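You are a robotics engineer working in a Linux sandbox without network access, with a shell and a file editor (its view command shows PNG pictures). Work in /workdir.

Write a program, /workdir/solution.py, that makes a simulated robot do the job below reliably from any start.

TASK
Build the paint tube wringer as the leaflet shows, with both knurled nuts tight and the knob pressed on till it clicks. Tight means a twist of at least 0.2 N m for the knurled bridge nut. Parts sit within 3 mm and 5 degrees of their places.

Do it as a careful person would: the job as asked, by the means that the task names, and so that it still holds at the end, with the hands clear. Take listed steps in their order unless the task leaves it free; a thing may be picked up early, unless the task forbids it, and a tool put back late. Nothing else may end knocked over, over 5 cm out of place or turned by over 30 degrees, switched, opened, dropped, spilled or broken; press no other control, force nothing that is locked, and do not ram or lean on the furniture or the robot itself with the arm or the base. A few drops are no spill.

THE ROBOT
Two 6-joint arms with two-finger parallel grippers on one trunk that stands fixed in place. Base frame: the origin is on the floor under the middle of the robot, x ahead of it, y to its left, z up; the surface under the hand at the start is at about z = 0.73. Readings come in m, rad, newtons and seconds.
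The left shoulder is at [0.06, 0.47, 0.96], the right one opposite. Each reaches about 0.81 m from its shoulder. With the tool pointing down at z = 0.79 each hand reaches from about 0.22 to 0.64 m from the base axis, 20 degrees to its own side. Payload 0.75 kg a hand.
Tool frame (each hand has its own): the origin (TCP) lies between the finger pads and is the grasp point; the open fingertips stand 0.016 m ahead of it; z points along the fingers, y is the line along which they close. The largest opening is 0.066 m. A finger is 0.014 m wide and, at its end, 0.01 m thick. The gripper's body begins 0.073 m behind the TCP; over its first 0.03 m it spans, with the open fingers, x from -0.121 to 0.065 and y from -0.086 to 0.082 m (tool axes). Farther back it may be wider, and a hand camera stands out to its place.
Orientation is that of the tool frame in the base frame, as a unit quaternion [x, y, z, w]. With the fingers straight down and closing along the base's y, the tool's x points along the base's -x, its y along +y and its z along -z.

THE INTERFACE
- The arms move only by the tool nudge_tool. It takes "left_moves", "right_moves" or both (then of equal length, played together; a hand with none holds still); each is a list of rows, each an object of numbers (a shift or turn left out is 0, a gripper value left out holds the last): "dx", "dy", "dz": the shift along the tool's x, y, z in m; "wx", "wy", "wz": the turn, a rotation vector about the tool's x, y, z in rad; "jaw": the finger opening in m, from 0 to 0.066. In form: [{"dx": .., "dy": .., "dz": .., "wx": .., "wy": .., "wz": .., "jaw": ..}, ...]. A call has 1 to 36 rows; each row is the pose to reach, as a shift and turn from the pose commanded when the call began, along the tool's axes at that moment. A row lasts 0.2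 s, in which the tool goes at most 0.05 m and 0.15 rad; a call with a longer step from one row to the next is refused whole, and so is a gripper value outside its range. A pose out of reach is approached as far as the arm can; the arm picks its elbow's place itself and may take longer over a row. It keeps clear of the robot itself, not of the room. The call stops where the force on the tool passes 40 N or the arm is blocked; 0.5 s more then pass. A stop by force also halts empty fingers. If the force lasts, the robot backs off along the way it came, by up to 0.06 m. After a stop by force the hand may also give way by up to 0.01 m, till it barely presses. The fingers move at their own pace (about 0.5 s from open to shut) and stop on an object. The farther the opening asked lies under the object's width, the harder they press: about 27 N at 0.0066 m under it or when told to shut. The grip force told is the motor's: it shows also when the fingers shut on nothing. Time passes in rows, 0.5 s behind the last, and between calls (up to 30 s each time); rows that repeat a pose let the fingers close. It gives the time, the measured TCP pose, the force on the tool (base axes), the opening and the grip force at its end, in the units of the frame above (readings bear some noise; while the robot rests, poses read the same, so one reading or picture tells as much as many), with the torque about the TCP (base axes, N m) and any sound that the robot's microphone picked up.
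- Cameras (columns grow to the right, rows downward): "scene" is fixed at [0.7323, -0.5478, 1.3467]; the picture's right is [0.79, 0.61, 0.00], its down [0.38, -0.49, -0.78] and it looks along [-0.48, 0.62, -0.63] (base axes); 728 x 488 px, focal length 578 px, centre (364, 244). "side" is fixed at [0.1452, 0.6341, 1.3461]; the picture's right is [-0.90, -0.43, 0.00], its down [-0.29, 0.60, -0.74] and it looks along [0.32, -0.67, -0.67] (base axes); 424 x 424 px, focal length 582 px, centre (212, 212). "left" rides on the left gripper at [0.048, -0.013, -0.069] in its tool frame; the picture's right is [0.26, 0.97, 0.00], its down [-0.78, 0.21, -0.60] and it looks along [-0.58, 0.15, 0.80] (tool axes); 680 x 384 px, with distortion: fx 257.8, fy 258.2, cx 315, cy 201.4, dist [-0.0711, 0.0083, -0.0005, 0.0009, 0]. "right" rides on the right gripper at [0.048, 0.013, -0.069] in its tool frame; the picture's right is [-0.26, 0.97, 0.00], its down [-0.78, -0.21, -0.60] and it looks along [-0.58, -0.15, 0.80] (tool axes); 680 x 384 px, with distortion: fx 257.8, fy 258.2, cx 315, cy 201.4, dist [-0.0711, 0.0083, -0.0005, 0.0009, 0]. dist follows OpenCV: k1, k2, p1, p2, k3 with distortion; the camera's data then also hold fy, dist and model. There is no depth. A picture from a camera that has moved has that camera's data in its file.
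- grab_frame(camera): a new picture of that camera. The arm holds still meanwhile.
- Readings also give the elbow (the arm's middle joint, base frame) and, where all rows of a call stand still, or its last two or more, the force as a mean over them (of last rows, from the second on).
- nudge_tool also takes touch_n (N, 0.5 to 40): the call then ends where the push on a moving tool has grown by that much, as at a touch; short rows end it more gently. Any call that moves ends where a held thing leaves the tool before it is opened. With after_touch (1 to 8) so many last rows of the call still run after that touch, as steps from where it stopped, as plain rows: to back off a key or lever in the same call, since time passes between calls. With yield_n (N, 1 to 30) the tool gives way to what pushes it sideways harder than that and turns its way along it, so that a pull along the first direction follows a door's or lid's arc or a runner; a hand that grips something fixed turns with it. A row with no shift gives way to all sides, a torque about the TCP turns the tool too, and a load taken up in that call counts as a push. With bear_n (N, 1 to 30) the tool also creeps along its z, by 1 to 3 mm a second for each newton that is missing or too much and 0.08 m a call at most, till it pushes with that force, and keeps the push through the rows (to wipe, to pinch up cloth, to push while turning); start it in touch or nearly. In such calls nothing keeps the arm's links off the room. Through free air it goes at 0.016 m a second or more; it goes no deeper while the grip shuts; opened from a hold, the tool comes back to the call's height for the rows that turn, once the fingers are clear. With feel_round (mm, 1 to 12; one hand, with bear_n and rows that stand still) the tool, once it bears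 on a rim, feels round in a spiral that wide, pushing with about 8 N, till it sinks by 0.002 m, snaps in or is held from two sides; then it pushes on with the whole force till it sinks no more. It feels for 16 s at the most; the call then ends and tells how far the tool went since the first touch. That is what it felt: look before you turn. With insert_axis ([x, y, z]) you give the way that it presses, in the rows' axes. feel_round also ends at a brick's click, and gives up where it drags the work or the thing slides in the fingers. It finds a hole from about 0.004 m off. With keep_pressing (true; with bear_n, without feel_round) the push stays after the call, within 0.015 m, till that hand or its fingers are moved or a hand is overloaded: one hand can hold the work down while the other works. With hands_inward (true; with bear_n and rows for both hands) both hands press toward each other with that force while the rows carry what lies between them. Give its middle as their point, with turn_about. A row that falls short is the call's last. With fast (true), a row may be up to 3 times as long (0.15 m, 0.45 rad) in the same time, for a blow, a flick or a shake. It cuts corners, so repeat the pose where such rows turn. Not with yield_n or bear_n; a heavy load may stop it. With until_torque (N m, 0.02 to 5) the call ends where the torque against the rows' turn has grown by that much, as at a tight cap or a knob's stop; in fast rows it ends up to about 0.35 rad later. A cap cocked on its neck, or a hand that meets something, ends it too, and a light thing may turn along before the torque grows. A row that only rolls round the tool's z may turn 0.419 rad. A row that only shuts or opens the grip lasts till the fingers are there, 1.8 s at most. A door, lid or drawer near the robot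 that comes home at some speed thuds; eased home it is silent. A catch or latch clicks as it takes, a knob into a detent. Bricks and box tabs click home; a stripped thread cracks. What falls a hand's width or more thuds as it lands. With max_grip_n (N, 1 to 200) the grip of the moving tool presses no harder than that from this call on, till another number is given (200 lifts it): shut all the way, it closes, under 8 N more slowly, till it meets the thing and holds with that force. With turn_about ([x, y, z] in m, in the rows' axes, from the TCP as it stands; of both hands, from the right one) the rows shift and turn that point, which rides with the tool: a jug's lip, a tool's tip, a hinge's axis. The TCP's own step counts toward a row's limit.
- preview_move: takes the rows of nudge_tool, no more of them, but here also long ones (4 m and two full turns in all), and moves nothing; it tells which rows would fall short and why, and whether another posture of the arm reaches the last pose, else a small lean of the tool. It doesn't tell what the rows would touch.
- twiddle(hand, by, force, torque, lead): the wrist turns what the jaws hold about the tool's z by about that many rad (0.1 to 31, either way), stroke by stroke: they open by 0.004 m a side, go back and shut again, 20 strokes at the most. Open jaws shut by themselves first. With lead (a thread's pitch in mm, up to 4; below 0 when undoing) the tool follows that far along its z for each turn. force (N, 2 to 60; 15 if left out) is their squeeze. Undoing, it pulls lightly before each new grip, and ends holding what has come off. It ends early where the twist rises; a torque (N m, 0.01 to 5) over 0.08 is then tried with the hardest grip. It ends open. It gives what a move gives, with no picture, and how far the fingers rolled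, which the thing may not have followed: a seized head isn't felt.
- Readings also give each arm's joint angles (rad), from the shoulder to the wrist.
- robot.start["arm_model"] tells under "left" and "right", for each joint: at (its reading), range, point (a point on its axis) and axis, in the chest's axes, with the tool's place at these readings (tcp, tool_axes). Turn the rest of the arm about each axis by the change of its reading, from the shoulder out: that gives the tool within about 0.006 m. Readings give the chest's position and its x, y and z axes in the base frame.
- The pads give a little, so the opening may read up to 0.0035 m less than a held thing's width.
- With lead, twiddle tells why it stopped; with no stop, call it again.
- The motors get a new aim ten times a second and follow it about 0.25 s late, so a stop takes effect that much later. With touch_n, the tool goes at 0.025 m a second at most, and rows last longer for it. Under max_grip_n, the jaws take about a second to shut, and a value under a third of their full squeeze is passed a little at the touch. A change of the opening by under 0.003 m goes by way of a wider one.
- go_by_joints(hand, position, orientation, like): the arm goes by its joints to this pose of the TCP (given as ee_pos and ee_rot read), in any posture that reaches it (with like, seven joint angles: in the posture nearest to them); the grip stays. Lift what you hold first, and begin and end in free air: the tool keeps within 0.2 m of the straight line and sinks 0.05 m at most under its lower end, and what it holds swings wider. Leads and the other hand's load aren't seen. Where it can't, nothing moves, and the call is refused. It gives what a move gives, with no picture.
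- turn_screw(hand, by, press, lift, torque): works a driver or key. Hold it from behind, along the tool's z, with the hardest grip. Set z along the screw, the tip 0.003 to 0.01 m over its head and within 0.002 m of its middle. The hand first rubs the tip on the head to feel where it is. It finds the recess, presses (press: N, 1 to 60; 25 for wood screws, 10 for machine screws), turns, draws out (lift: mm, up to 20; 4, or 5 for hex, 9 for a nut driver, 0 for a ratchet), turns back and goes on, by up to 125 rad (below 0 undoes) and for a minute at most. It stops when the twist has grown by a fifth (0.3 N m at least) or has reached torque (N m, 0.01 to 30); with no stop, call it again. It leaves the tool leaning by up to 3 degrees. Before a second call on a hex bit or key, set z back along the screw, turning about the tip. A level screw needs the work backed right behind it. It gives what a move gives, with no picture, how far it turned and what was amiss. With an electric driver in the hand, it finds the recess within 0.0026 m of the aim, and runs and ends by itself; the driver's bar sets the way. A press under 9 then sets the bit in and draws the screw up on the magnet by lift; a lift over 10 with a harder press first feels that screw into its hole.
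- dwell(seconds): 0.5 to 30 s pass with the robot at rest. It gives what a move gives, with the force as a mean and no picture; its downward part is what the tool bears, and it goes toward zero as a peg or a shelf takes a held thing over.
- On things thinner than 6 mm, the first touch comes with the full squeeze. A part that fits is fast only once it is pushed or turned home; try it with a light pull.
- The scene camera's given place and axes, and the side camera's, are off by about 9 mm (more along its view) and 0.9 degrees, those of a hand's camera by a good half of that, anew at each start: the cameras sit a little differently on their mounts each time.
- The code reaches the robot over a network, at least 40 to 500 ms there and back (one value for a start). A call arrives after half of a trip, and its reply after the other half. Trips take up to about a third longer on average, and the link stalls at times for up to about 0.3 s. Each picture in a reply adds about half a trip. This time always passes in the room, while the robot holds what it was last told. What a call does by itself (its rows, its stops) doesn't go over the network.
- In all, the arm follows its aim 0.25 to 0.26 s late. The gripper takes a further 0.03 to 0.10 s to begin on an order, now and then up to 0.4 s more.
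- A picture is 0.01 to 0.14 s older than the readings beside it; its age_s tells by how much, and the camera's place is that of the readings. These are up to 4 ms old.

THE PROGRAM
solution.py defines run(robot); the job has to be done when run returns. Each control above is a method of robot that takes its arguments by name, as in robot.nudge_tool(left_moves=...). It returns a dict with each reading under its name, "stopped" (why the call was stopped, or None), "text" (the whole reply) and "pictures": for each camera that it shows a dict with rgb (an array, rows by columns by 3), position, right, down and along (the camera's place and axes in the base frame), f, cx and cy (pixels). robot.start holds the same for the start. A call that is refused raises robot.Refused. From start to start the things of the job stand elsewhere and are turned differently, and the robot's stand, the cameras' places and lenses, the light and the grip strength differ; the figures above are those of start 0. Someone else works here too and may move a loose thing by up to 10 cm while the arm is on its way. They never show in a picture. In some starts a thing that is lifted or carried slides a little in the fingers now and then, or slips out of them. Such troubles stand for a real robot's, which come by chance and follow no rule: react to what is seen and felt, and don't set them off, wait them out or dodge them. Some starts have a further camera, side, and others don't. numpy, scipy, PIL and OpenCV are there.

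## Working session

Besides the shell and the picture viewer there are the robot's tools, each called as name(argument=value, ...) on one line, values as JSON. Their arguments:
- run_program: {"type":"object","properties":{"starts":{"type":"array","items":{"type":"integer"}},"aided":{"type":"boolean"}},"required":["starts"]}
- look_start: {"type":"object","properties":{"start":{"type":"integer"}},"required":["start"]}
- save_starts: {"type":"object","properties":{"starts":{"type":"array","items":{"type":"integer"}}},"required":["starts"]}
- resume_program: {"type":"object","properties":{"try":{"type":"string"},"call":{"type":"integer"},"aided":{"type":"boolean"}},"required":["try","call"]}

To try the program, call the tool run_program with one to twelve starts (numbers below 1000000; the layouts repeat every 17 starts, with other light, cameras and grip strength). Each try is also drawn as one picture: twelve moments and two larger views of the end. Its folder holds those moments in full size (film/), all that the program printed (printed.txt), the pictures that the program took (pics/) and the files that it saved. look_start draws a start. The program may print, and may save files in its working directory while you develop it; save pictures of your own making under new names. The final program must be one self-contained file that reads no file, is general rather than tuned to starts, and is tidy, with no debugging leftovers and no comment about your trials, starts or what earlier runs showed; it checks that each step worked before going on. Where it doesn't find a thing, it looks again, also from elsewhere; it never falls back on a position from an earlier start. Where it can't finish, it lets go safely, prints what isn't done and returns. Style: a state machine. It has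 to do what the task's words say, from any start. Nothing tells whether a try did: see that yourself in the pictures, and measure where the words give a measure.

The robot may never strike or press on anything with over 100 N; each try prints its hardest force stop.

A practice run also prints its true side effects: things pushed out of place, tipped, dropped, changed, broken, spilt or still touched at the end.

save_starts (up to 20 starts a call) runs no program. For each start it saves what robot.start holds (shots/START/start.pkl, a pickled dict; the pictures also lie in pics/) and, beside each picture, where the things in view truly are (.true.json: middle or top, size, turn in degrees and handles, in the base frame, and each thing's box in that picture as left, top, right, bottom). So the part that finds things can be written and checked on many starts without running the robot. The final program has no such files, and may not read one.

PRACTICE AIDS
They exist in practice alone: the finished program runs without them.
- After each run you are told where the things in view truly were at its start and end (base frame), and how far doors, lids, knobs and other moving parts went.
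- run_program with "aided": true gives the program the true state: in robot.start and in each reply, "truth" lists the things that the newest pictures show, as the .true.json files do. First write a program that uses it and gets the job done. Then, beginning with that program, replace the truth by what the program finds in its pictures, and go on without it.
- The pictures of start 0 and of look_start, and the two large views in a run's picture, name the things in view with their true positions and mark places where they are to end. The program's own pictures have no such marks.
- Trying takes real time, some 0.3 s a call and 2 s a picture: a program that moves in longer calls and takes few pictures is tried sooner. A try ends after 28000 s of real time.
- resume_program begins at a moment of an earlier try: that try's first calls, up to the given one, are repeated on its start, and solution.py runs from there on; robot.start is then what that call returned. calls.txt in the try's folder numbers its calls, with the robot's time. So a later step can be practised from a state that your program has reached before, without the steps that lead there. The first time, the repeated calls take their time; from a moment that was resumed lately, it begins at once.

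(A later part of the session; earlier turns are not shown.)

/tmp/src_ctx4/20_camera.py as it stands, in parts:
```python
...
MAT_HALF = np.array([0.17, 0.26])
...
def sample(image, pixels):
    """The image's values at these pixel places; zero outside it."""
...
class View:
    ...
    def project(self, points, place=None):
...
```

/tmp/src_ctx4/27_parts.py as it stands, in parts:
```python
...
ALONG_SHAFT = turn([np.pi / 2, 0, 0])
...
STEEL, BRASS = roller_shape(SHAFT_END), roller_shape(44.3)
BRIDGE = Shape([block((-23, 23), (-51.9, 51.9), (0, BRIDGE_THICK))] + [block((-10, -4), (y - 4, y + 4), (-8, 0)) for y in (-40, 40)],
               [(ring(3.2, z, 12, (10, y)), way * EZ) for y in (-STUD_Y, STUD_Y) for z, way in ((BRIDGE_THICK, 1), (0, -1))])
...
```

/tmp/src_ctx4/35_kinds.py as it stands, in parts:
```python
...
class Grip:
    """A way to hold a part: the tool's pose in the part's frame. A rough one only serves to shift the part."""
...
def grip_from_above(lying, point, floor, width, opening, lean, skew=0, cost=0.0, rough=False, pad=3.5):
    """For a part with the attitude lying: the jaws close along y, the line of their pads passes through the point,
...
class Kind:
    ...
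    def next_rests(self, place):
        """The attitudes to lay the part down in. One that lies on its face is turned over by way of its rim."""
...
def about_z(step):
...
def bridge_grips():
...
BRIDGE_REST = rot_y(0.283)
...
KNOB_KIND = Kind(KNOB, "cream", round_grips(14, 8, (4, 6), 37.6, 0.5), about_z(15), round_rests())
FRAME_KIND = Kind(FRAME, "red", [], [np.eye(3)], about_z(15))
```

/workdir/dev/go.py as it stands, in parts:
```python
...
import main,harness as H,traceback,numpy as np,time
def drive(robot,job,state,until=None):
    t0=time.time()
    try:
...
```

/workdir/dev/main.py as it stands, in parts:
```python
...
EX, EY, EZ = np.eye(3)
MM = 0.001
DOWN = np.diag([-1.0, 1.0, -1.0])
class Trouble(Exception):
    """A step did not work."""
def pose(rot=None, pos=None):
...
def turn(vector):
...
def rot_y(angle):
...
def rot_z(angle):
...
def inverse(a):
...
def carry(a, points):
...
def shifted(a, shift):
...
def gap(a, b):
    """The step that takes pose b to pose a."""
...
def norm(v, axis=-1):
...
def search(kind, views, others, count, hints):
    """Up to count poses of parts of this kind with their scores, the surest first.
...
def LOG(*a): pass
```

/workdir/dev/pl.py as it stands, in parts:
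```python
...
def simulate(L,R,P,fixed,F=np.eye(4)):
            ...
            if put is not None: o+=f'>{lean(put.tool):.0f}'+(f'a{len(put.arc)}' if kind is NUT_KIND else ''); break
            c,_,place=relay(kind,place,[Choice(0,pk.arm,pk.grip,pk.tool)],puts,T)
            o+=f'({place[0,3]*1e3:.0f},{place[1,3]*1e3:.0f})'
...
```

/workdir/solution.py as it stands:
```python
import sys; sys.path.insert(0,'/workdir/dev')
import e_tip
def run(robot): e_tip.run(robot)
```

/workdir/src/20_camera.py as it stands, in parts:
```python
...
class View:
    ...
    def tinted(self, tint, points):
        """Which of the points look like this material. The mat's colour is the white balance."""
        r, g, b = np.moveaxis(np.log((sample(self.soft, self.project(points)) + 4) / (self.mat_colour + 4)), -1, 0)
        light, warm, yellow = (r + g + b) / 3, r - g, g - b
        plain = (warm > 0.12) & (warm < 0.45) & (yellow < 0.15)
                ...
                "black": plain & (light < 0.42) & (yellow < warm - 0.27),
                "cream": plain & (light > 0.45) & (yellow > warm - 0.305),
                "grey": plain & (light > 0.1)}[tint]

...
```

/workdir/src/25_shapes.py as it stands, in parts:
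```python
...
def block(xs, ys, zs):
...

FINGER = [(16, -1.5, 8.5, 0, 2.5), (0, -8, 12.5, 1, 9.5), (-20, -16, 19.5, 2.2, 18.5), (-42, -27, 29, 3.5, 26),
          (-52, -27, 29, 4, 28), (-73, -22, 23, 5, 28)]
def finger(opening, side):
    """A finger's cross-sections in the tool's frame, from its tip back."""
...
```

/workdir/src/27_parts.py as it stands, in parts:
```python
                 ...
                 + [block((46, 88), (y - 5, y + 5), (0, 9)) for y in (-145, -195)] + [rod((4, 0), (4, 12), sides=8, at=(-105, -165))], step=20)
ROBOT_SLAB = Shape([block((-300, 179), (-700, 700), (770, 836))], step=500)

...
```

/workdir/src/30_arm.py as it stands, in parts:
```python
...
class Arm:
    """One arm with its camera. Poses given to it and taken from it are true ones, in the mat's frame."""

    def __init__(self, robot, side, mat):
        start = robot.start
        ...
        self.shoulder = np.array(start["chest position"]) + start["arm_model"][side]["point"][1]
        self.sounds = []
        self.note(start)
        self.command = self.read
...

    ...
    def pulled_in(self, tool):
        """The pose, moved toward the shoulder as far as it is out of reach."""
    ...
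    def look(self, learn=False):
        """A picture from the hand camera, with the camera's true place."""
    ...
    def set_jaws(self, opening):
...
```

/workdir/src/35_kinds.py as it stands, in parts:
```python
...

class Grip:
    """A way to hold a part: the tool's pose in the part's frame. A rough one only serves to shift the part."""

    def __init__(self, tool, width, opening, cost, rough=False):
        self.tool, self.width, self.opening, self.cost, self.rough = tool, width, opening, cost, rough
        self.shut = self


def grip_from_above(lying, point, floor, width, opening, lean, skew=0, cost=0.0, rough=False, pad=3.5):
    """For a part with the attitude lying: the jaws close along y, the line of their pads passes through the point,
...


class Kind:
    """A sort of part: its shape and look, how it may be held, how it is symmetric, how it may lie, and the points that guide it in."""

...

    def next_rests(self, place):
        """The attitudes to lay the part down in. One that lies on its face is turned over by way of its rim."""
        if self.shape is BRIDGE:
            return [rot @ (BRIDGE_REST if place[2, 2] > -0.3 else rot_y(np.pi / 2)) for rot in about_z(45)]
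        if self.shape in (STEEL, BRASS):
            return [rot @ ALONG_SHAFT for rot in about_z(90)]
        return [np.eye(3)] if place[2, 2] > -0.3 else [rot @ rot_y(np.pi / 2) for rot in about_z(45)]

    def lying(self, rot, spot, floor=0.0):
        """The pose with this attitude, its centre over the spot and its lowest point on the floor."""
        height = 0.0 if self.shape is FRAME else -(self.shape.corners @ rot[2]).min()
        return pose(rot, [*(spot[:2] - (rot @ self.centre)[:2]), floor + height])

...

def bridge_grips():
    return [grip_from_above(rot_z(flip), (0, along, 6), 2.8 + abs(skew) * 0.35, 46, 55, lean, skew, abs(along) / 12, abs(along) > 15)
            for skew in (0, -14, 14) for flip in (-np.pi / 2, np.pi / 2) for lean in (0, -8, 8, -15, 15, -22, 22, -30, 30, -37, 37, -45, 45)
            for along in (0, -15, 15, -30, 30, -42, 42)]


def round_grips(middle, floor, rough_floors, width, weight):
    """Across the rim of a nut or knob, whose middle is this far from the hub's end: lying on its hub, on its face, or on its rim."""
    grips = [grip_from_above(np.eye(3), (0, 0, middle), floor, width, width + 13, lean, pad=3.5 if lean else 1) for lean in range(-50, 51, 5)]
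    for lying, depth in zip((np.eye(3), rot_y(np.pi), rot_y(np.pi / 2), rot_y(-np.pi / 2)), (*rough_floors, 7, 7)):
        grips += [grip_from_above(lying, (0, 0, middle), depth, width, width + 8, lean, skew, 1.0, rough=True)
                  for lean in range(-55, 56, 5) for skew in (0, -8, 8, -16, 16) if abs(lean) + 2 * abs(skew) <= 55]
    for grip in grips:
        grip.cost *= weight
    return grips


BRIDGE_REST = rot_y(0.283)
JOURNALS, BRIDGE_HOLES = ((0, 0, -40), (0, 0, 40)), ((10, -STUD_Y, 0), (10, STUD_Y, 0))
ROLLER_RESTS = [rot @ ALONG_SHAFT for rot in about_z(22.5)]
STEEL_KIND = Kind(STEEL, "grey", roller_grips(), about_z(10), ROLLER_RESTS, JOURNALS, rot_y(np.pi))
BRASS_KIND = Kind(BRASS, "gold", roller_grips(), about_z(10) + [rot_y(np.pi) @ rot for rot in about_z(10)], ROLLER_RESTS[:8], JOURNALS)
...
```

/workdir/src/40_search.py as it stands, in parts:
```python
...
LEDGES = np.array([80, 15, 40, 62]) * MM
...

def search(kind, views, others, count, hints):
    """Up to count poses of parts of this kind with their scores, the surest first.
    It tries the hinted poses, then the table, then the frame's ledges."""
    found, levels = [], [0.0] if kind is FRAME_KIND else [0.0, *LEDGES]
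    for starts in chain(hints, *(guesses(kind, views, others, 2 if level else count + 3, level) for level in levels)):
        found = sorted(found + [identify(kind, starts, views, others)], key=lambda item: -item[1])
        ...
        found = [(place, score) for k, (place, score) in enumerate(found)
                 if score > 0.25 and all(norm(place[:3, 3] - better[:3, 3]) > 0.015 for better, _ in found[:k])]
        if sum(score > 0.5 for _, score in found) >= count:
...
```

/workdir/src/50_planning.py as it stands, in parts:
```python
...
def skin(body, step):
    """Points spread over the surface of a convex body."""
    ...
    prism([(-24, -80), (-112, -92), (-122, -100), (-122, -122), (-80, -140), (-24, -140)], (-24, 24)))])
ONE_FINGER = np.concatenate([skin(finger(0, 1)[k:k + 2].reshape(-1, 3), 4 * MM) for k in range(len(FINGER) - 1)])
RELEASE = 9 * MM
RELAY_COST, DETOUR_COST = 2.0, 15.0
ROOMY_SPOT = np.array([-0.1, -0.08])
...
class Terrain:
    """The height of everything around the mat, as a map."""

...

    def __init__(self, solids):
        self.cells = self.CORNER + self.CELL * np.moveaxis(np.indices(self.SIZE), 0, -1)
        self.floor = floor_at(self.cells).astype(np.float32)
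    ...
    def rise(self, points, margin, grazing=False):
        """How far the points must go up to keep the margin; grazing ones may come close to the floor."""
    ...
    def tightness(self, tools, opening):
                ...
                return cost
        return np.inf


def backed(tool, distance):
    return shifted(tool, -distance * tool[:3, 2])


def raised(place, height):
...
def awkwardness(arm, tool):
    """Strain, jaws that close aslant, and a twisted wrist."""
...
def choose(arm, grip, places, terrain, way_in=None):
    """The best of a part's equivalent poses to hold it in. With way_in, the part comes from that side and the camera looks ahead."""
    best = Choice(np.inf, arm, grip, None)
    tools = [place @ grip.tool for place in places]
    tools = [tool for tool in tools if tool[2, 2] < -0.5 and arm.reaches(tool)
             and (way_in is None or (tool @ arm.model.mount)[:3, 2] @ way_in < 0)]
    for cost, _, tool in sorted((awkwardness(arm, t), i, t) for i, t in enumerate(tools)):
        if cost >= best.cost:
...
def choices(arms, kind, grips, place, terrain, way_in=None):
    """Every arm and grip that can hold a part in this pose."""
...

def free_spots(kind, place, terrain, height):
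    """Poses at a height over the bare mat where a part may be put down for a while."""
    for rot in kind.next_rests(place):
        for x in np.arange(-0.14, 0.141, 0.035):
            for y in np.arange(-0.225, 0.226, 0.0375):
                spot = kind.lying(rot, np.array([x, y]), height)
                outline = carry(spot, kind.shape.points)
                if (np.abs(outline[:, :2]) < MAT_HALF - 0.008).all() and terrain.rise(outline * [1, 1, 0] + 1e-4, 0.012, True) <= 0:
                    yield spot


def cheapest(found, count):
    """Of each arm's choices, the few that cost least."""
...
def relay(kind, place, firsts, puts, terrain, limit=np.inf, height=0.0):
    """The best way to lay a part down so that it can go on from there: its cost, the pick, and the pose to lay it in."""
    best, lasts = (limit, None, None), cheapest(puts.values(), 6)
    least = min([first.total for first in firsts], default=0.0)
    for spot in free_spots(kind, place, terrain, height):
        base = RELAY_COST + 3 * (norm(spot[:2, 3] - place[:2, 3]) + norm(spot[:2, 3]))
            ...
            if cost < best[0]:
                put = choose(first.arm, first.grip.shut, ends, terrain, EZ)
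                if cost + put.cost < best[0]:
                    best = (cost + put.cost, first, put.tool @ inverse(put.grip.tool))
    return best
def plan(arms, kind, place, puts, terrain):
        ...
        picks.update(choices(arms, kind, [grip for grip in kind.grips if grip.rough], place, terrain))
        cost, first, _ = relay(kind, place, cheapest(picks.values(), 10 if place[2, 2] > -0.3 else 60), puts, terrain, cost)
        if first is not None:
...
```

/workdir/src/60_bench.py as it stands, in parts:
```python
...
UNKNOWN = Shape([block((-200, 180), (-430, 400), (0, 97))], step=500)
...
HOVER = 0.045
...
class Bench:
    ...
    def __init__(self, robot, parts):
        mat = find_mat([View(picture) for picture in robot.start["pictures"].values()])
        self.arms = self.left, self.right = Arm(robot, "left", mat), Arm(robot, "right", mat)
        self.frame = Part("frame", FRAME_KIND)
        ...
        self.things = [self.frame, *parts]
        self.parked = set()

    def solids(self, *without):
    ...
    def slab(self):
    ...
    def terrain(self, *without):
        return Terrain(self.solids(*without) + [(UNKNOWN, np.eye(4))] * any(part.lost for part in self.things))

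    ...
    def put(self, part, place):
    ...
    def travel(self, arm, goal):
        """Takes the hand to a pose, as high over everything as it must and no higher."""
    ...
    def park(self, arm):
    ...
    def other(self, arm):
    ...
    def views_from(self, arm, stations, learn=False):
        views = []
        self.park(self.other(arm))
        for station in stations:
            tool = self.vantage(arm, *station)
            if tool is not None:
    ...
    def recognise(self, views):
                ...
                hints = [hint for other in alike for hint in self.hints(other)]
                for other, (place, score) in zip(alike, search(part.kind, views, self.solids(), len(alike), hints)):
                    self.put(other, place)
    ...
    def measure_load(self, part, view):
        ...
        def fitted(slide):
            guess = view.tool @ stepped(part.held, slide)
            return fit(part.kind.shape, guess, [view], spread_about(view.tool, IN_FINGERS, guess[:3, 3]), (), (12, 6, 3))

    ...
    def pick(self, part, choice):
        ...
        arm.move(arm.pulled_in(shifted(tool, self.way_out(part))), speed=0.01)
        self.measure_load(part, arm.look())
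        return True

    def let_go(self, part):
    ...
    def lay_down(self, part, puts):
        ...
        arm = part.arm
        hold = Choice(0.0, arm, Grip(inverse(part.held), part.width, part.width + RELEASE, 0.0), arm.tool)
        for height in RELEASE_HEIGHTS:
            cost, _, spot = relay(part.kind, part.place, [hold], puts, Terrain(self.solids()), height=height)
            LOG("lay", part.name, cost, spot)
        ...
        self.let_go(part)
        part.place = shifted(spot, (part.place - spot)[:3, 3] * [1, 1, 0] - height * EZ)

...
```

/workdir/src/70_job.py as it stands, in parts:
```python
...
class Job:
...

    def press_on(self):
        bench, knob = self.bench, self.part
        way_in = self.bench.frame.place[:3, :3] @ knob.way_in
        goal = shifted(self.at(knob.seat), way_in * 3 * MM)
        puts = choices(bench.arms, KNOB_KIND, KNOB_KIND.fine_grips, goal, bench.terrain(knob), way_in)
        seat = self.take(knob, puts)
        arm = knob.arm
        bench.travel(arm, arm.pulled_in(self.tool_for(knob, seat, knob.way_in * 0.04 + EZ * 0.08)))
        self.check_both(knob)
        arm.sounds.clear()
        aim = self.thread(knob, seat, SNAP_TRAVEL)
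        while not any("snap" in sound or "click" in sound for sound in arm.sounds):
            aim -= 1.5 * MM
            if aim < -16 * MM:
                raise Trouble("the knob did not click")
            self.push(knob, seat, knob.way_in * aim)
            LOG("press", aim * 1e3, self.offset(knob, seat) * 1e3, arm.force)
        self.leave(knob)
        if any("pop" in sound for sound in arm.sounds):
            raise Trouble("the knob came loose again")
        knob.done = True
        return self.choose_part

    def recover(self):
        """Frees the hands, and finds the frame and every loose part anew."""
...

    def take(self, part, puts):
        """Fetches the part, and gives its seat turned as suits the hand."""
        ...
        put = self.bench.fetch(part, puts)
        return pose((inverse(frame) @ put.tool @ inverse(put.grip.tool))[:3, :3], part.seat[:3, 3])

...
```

```bash
cd /workdir; r=$(ls -d runs/* | tail -1); echo $r; cut -c1-150 $r/log.txt
```

```text
runs/040_start39
81 tip 0 0 True model low 0.112 h 16.2 [0.000613 -0.00169 1] 39.4 12.7
91 tip 20 0 True model low 1.98 h 17.6 [-0.348 0.00442 0.937] 40.7 7.5
92 none 40 0
92 none 52 0
103 tip -20 0 True model low -0.537 h 17.5 [0.347 -0.00514 0.938] 39.5 11.5
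104 none -40 0
104 none -52 0
114 tip 0 16 True model low 1.78 h 23.5 [0.00913 -0.281 0.96] 40 17.3
124 tip 0 -16 True model low 2.2 h 24 [-0.00752 0.285 0.958] 40.5 14.7
125 none 0 32
125 none 0 -32
125 none 34 16
136 tip -34 16 True model low 0.478 h 24.1 [0.54 -0.281 0.793] 40.8 10.9
137 none 34 -16
147 tip -34 -16 True model low 0.454 h 24 [0.543 0.276 0.793] 37.8 15.7
159 tip 10 0 True model low 0.961 h 17 [-0.171 -0.00255 0.985] 39.2 13.2
170 tip -10 0 True model low -0.089 h 17.2 [0.173 0.0042 0.985] 38.2 13.2
```

```bash
cd /workdir; cat > dev/tw.py <<'X'
import sys,glob,re
for f in sorted(glob.glob(f'/workdir/runs/{sys.argv[1]}/log.txt')):
    mode=None; o=''; cur=[]
    def flush():
        global cur,o
        if cur: o+=f' {len(cur)}:{max(c[1] for c in cur):.2f}'+('s' if cur[-1][2] else '')+f'w{max(c[3] for c in cur):.1f}'
        cur=[]
    for l in open(f):
        w=l.split()
        if len(w)<2: continue
        if w[1]=='arc': o+=f'\n   arc{w[2]} lean{w[3]}'
        if w[1]=='==':
            flush(); mode=w[4]
            if mode=='tighten_nut': o+=' ||'
        if w[1]=='stroke':
            g=[float(x) for x in re.search(r'\[(.*)\|',l).group(1).split()]
            if cur and float(w[2])<=cur[-1][0] : flush()
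            if mode=='tighten_nut' or w[-1]=='True' or cur: cur.append((float(w[2]),float(w[-2]),w[-1]=='True',(g[0]**2+g[1]**2)**.5))
        if w[1]=='measure' and 'nut' in l: flush()
    print(f.split('/')[3],o)
X
python3 dev/tw.py "039*"; grep -E "plan|found bridge|load bridge|at grip bridge" runs/035_start4/log.txt | sed -n 1,12p | cut -c1-130
```

```text
039_start34 
   arc43 lean10 1:0.28sw0.9 || 10:0.42sw2.1 10:0.42sw2.0
   arc20 lean15 1:0.31sw1.8 || 10:0.35sw2.1 10:0.35sw1.1
039_start35 
   arc24 lean5 1:0.35sw0.4 || 10:0.35sw1.7 10:0.40sw2.1
   arc16 lean35 1:0.29sw1.2 || 10:0.29sw2.0 10:0.25sw2.1 10:0.28sw1.8 10:0.32sw1.5
039_start39 
   arc42 lean5 1:0.26sw0.6 || 10:0.33sw0.8 7:0.30sw2.8
   arc41 lean25 1:0.17sw0.1 || 10:0.21sw1.2 10:0.23sw1.6 10:0.23sw0.9 10:0.21w1.3 10:0.20sw1.1 10:0.18sw1.8 10:0.19w1.8 10:0.22sw1.8 10:0.23sw1.2
039_start41 
   arc19 lean20 1:0.27sw0.6 || 10:0.36sw0.6 10:0.37sw1.0
   arc43 lean10 1:0.31sw0.4 || 10:0.37sw1.0 10:0.47sw0.7
039_start44 
039_start45 
   arc14 lean35 1:0.33sw1.7 || 10:0.21sw1.5 10:0.21w1.1 10:0.24sw1.1 10:0.28sw2.0 10:0.35sw1.3
   arc17 lean35 1:0.31sw0.8 || 10:0.22sw1.2 10:0.26sw1.0 10:0.21sw1.4 10:0.23w1.8 10:0.24w1.5 10:0.26sw2.1 4:0.21w3.0 10:0.25sw2.0 10:0.38sw1.9
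70 found bridge <94.7,-105.8,6.6 y70 t16> 0.61
70 plan 0.0805 left <-60.3,171.2,21.8 y90 t0> <19.9,-3.2,45.5 y90 t0>
117 plan 0.0867 left <40.0,171.5,21.3 y91 t1> <20.0,-3.1,67.0 y90 t0>
195 found bridge <94.7,-105.8,6.6 y70 t16> 0.617
195 plan 10.6 left <86.2,-100.3,27.3 y-19 t22> None
206 at grip bridge [0.1 -0.4 -0.8|-0.2 0.5 0.1] [-1.7 2.5 1.2]
209 load bridge [2.4 0.7 -3.2|-1.8 -0.2 -0.6] 0.585 0.0458
```

```bash
cd /workdir
python3 - <<'X'
def sub(path,a,b,count=1):
    s=open(path).read(); assert a in s,(path,a); open(path,'w').write(s.replace(a,b,count))
def between(path,a,b,new):
    s=open(path).read(); i=s.index(a); j=s.index(b,i); open(path,'w').write(s[:i]+new+s[j:])
p='src/20_camera.py'
sub(p,'''        r, g, b = np.moveaxis(np.log((sample(self.soft, self.project(points)) + 4) / (self.mat_colour + 4)), -1, 0)
''','''        colours = sample(self.soft, self.project(points))
        r, g, b = np.moveaxis(np.log((colours + 4) / (self.mat_colour + 4)), -1, 0)
''')
sub(p,'''"cream": plain & (light > 0.45) & (yellow > warm - 0.305),''','''"cream": plain & (light > 0.45) & (yellow > warm - 0.305) | (colours[..., :2].min(-1) > 243),''')
p='src/25_shapes.py'
sub(p,'''FINGER = [(16''','''PAD = block((-7, 7), (0, 10), (0, 16)) * MM
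FINGER = [(16''')
p='src/35_kinds.py'
between(p,"def grip_from_above(","class Kind:",'''def grip_from_above(lying, point, floor, width, opening, lean, skew=0, cost=0.0, rough=False):
    """For a part with the attitude lying: the jaws close along y, the middle line of their pads passes through the point,
    and their ends come down to floor below it (mm). The tool leans about y (degrees). It may come skewed about x;
    the part then squares up as the jaws shut."""
    rot = DOWN @ rot_y(np.radians(lean))
    back = pose(None, -EZ * (floor * MM + (PAD @ rot[2]).min()) / rot[2, 2])
    tool, shut = (pose(lying.T @ turn(EX * np.radians(angle)) @ rot, np.array(point) * MM) @ back for angle in (skew, 0))
    return Grip(tool, shut, width * MM, opening * MM, cost + (lean / 25) ** 2, rough)


''')
between(p,"class Grip:","def grip_from_above(",'''class Grip:
    """A way to hold a part: the tool's pose in the part's frame, with the jaws open and shut. A rough one only serves to shift the part."""

    def __init__(self, tool, shut, width, opening, cost=0.0, rough=False):
        self.tool, self.shut, self.width, self.opening, self.cost, self.rough = tool, shut, width, opening, cost, rough


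''')
between(p,"    def next_rests(","    def lying(",'''    def next_rests(self, place):
        """The attitudes to let the part go in, each with the one that it then settles in.
        A part that lies on its face is turned over by way of its rim."""
        if self.shape in (STEEL, BRASS):
            return [(rot @ ALONG_SHAFT,) * 2 for rot in about_z(90)]
        if place[2, 2] < -0.3:
            return [(rot @ rot_y(np.pi / 2),) * 2 for rot in about_z(45)]
        if self.shape is BRIDGE:
            return [(rot @ BRIDGE_REST @ rot_y(-np.radians(BRIDGE_SKEW)), rot @ BRIDGE_REST) for rot in about_z(45)]
        return [(np.eye(3),) * 2]

''')
between(p,"def bridge_grips():","BRIDGE_REST = ",'''def bridge_grips():
    """The bridge lies aslant on its feet; jaws that come nearer to level get deeper round it."""
    ways = ((BRIDGE_SKEW, 6, 0.0, False), (BRIDGE_SKEW, 3.5, 1.0, False), (0, 0, 3.0, False), (0, 4, 1.0, True),
            (14, 7, 1.0, True), (-BRIDGE_SKEW, 4, 1.5, True))
    return [grip_from_above(rot_z(side * np.pi / 2), (0, along, 4.5), floor, 46, 55, lean, skew * side, cost + abs(along) / 12, rough or abs(along) > 15)
            for skew, floor, cost, rough in ways for side in (-1, 1) for lean in (0, -8, 8, -15, 15, -22, 22, -30, 30, -37, 37, -45, 45)
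            for along in (0, -15, 15, -30, 30, -42, 42)]


def round_grips(middle, floor, rough_floors, width, weight):
    """Across the rim of a nut or knob, whose middle is this far from the hub's end: lying on its hub, on its face, or on its rim."""
    grips = [grip_from_above(np.eye(3), (0, 0, middle), floor, width, width + 13, lean) for lean in range(-50, 51, 5)]
    for lying, depth in zip((np.eye(3), rot_y(np.pi), rot_y(np.pi / 2), rot_y(-np.pi / 2)), (*rough_floors, 7, 7)):
        grips += [grip_from_above(lying, (0, 0, middle), depth - less, width, width + 8, lean, skew, 1 + abs(skew) / 8 + less / 2, rough=True)
                  for lean in range(-56, 57, 8) for skew in (0, -8, 8, -16, 16) for less in (0, 3.5) if abs(lean) + 2 * abs(skew) <= 56]
    for grip in grips:
        grip.cost *= weight
    return grips


''')
sub(p,"BRIDGE_REST = rot_y(0.283)","BRIDGE_REST, BRIDGE_SKEW = rot_y(0.283), 10")
p='src/50_planning.py'
sub(p,"ONE_FINGER = np.concatenate([skin(finger(0, 1)[k:k + 2].reshape(-1, 3), 4 * MM) for k in range(len(FINGER) - 1)])",
 "ONE_FINGER = np.concatenate([skin(body.reshape(-1, 3), 4 * MM) for body in [PAD] + [finger(0, 1)[k:k + 2] for k in range(1, len(FINGER) - 1)]])")
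sub(p,"RELAY_COST, DETOUR_COST = 2.0, 15.0","RELAY_COST, MISHAP_COST, DETOUR_COST = 2.0, 4.0, 15.0\nALIKE = np.array([0.012, 0.012, 0.012, 0.2, 0.2, 0.2])")
sub(p,'''    """The height of everything around the mat, as a map."""''','''    """The height of everything around the mat, as a map, and the tool's poses in which a pick has failed."""''')
sub(p,'''    def __init__(self, solids):
        self.cells''','''    def __init__(self, solids, mishaps=()):
        self.mishaps = mishaps
        self.cells''')
sub(p,'''        return np.inf


def backed''','''        return np.inf

    def wariness(self, tool):
        return MISHAP_COST * sum(norm(gap(tool, mishap) / ALIKE) < 1 for mishap in self.mishaps)


def backed''')
sub(p,"tools = [place @ grip.tool for place in places]","tools = [place @ (grip.tool if way_in is None else grip.shut) for place in places]")
sub(p,"sorted((awkwardness(arm, t), i, t)","sorted((awkwardness(arm, t) + terrain.wariness(t), i, t)")
between(p,"def free_spots(","def cheapest(",'''def free_spots(kind, place, terrain, height):
    """Where on the bare mat a part may be put down for a while: its pose when let go from this height, and at rest."""
    for held, rested in kind.next_rests(place):
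        for x in np.arange(-0.14, 0.141, 0.035):
            for y in np.arange(-0.225, 0.226, 0.0375):
                spot = kind.lying(rested, np.array([x, y]))
                outline = carry(spot, kind.shape.points)
                if (np.abs(outline[:, :2]) < MAT_HALF - 0.008).all() and terrain.rise(outline * [1, 1, 0] + 1e-4, 0.012, True) <= 0:
                    yield kind.lying(held, np.array([x, y]), height), spot


''')
sub(p,'''its cost, the pick, and the pose to lay it in."""
    best, lasts = (limit, None, None)''','''its cost, the pick, the pose to let it go in, and its rest."""
    best, lasts = (limit, None, None, None)''')
sub(p,"for spot in free_spots(kind, place, terrain, height):","for release, spot in free_spots(kind, place, terrain, height):")
sub(p,'''put = choose(first.arm, first.grip.shut, ends, terrain, EZ)''','''put = choose(first.arm, first.grip, [release @ turned for turned in kind.turns], terrain, EZ)''')
sub(p,"best = (cost + put.cost, first, put.tool @ inverse(put.grip.tool))","best = (cost + put.cost, first, put.tool @ inverse(put.grip.shut), spot)")
sub(p,"cost, first, _ = relay(","cost, first, _, _ = relay(")
p='src/60_bench.py'
sub(p,"        self.parked = set()\n","        self.parked, self.mishaps = set(), []\n")
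sub(p,"[(UNKNOWN, np.eye(4))] * any(part.lost for part in self.things))","[(UNKNOWN, np.eye(4))] * any(part.lost for part in self.things), self.mishaps)")
sub(p,"Grip(inverse(part.held), part.width, part.width + RELEASE, 0.0)","Grip(None, inverse(part.held), part.width, part.width + RELEASE)")
sub(p,"cost, _, spot = relay(part.kind, part.place, [hold], puts, Terrain(self.solids()), height=height)","cost, _, spot, rest = relay(part.kind, part.place, [hold], puts, Terrain(self.solids(), self.mishaps), height=height)")
sub(p,"shifted(spot, (part.place - spot)[:3, 3] * [1, 1, 0] - height * EZ)","shifted(rest, (part.place - spot)[:3, 3] * [1, 1, 0])")
sub(p,'''        self.park(self.other(arm))
        arm.set_jaws(grip.opening)
        self.travel(arm, backed(choice.tool, HOVER))''','''        self.mishaps.append(choice.tool)
        self.park(self.other(arm))
        arm.set_jaws(grip.opening)
        self.travel(arm, backed(choice.tool, HOVER))''')
sub(p,'''        self.measure_load(part, arm.look())
        return True''','''        self.measure_load(part, arm.look())
        self.mishaps.pop()
        return True''')
sub(p,"guess[:3, 3]), (), (12, 6, 3))","guess[:3, 3]), self.solids(), (12, 6, 3))")
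sub(p,"search(part.kind, views, self.solids(), len(alike), hints)","search(part.kind, views, self.solids(), len(alike), hints, self.slab[0, 3] + ROBOT_FRONT)")
p='src/27_parts.py'
sub(p,"ROBOT_SLAB = ","ROBOT_FRONT = 0.195\nROBOT_SLAB = ")
p='src/40_search.py'
sub(p,'''def search(kind, views, others, count, hints):
    """Up to count poses of parts of this kind with their scores, the surest first.''','''def search(kind, views, others, count, hints, front):
    """Up to count poses of parts of this kind beyond the robot's front, with their scores, the surest first.''')
sub(p,"    found, levels = [], [0.0] if kind is FRAME_KIND else [0.0, *LEDGES]\n","    found = []\n    levels, least = ([0.0], 0.17) if kind is FRAME_KIND else ([0.0, *LEDGES], 0.25)\n")
sub(p,"if score > 0.25 and all(","if score > least and place[0, 3] > front and all(")
p='src/70_job.py'
sub(p,"put.tool @ inverse(put.grip.tool))[:3, :3], part.seat","put.tool @ inverse(put.grip.shut))[:3, :3], part.seat")
between(p,"    def press_on(self):","    def recover(self):",'''    def press_on(self):
        bench, knob = self.bench, self.part
        if not (self.clicked() and self.sits(knob)):
            way_in = bench.frame.place[:3, :3] @ knob.way_in
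            goal = shifted(self.at(knob.seat), way_in * 3 * MM)
            seat = self.take(knob, choices(bench.arms, KNOB_KIND, KNOB_KIND.fine_grips, goal, bench.terrain(knob), way_in))
            bench.travel(knob.arm, knob.arm.pulled_in(self.tool_for(knob, seat, knob.way_in * 0.04 + EZ * 0.08)))
            self.check_both(knob)
            bench.sounds.clear()
            aim = self.thread(knob, seat, SNAP_TRAVEL)
            while not self.clicked():
                aim -= 1.5 * MM
                if aim < -16 * MM:
                    raise Trouble("the knob did not click")
                self.push(knob, seat, knob.way_in * aim)
                LOG("press", aim * 1e3, self.offset(knob, seat) * 1e3, knob.arm.force)
            self.leave(knob)
            if not self.clicked():
                raise Trouble("the knob came loose again")
        knob.fitted = knob.done = True
        return self.choose_part

''')
sub(p,'''    def take(self, part, puts):''','''    def clicked(self):
        """Whether the knob's catch was last heard to take rather than to let go."""
        heard = [sound for sound in self.bench.sounds if any(word in sound for word in ("snap", "click", "pop"))]
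        return bool(heard) and "pop" not in heard[-1]

    def take(self, part, puts):''')
p='src/60_bench.py'
sub(p,'''        self.arms = self.left, self.right = Arm(robot, "left", mat), Arm(robot, "right", mat)''','''        self.sounds = []
        self.arms = self.left, self.right = [Arm(robot, side, mat, self.sounds) for side in ("left", "right")]''')
p='src/30_arm.py'
sub(p,"def __init__(self, robot, side, mat):","def __init__(self, robot, side, mat, sounds):")
sub(p,"        self.sounds = []\n","        self.sounds = sounds\n")
sub('dev/go.py',"def drive(","main.MOST_TROUBLES=5\ndef drive(")
sub('dev/pl.py',"c,_,place=relay(","c,_,_,place=relay(")
X
./build.sh; grep -n "grip.tool\|\.shut" src/*.py | wc -l; cd dev; (python3 pl.py "range(0,17,2)" > /tmp/pa.txt 2>&1 &  python3 pl.py "range(1,17,2)" > /tmp/pb.txt 2>&1; wait); sort -n /tmp/pa.txt /tmp/pb.txt
```

```text
16
 0  |stee 0.2 l0>0 |bras 0.2 l0>0 |brid 1.0 r23>22 |nutL 0.0 l5>5a41 |nutR 2.7 r20>20a21 |knob 1.2 r35>55 8s
 1  |stee 0.7 l0>10 |bras 0.7 l10>10 |brid 1.9 r31>30 |nutL 1.5 l5>5a25 |nutR 4.5 r30>30a17 |knob 4.6 l20(-105,38) r35>55 12s
 2  |stee 0.6 l0>10 |bras 0.9 l10>10 |brid 5.1 r0r(-105,-114) l16>15 |nutL 2.1 l10>10a22 |nutR 4.7 l35>35a16 |knob 8.5 r48r(0,-112) r35>55 9s
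 3  |stee 0.3 l10>0 |bras 0.1 l0>0 |brid 7.1 l23(106,113) l6>0 |nutL 0.5 l20>20a40 |nutR 1.6 r20>20a27 |knob 1.2 r35>55 14s
 4  |stee 0.1 l0>0 |bras 0.1 l0>0 |brid 6.0 l16>15 |nutL 0.5 l20>20a43 |nutR 2.7 l30>30a24 |knob 1.2 r35>55 10s
 5  |stee 0.3 l10>0 |bras 0.1 l0>0 |brid 1.6 l5>0 |nutL -0.1 l5>5a42 |nutR 1.0 l20>20a41 |knob 1.2 r4>55 10s
 6  |stee 0.7 l0>10 |bras 0.7 l10>10 |brid 1.8 r30>30 |nutL 1.5 l5>5a25 |nutR 4.1 r30>30a17 |knob 1.2 r35>55 7s
 7  |stee 3.0 l0(-105,75) r0>10 |bras 3.3 l0(-105,75) r0>0 |brid 1.5 r10>8 |nutL 14.1 r25r(105,-75) r25>25a19 |nutR 0.0 r44>0a42 |knob 1.1 r35>55 13s
 8  |stee 0.3 l10>0 |bras 0.1 l0>0 |brid 3.1 l23>22 |nutL 0.1 l10>10a41 |nutR 0.7 l5>5a41 |knob 1.2 r35>55 9s
 9  |stee 0.1 l0>0 |bras 0.1 l0>0 |brid 8.4 r27(-106,-150) l6>0 |nutL 1.1 l15>15a43 |nutR 2.5 l30>30a24 |knob 3.3 r40>56 7s
10  |stee 0.1 l0>0 |bras 0.1 l0>0 |brid 3.1 l16>15 |nutL NONE |nutR 3.3 r5(-140,-188) l0>0a41 |knob 3.3 r40>56 10s
11  |stee 4.0 l10>31 |bras 5.7 l20>28 |brid 4.7 r23>22 |nutL 5.7 l35>35a14 |nutR 5.3 r30>30a16 |knob 1.2 r35>55 5s
12  |stee 0.1 l0>0 |bras 0.1 l0>0 |brid 12.6 r34r(-70,-114) l10>8 |nutL -0.0 l0>0a42 |nutR 3.3 l30>30a20 |knob 1.1 r35>55 8s
13  |stee 0.1 l0>0 |bras 0.1 l0>0 |brid NONE |nutL 5.4 r30(-105,0) l5>5a42 |nutR 2.9 r0(-105,-112) l0>0a41 |knob 1.1 r35>55 21s
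14  |stee 0.7 l0>10 |bras 0.7 l10>10 |brid 3.6 r22>22 |nutL 2.1 l15>15a23 |nutR 13.9 l32r(-105,38) r30>30a17 |knob 1.1 r35>55 11s
15  |stee 3.1 l10>22 |bras 2.4 l10>14 |brid 3.6 r16>15 |nutL 5.4 r30>30a14 |nutR 2.2 r15>15a22 |knob 1.2 r4>55 5s
16  |stee 0.1 l0>0 |bras 0.1 l0>0 |brid 3.5 r3(-70,-111) l10>8 |nutL 0.8 l5>5a42 |nutR -0.1 l0>0a41 |knob 3.9 l0(-105,0) r35>55 12s
```

```bash
cd /workdir; ls; ls src dev; wc -l src/*; cat build.sh; cat dev/rs.sh
```

```text
build.sh
dev
pics
runs
shots
solution.py
src
start0
v
dev:
__pycache__
base.py
br.py
cam.py
data.py
dbg.py
det.py
e_tip.py
e_tq.py
e_tq2.py
exp.py
final.py
fr.py
go.py
grid.py
harness.py
kin.py
layouts.py
main.py
mont.py
mos.py
near.py
ov.py
pa.py
pl.py
poses.pkl
rs.sh
show.py
t1.py
t2.py
tr.py
tw.py

src:
10_geometry.py
20_camera.py
25_shapes.py
27_parts.py
30_arm.py
35_kinds.py
40_search.py
50_planning.py
60_bench.py
70_job.py
  111 src/10_geometry.py
  281 src/20_camera.py
  147 src/25_shapes.py
   46 src/27_parts.py
  291 src/30_arm.py
  116 src/35_kinds.py
  109 src/40_search.py
  208 src/50_planning.py
  308 src/60_bench.py
  334 src/70_job.py
 1951 total
#!/bin/bash
# dev/main.py = src with LOG lines; dev/final.py = the same without them
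cd /workdir; cat src/[0-9]*.py > dev/main.py; grep -v '^\s*LOG(' dev/main.py > dev/final.py
cat >> dev/main.py <<'X'

def LOG(*a): pass
X
python3 -m py_compile dev/main.py dev/final.py
#!/bin/bash
# rs.sh RUN N STATE [UNTIL] -> solution.py resumes there;  no args -> whole run
if [ $# = 0 ]; then c="go.whole(robot)"; else c="go.resume(robot,'$1',$2,'$3','$4')"; fi
printf "import sys; sys.path.insert(0,'/workdir/dev')\nimport go\ndef run(robot):\n    $c\n" > /workdir/solution.py
```

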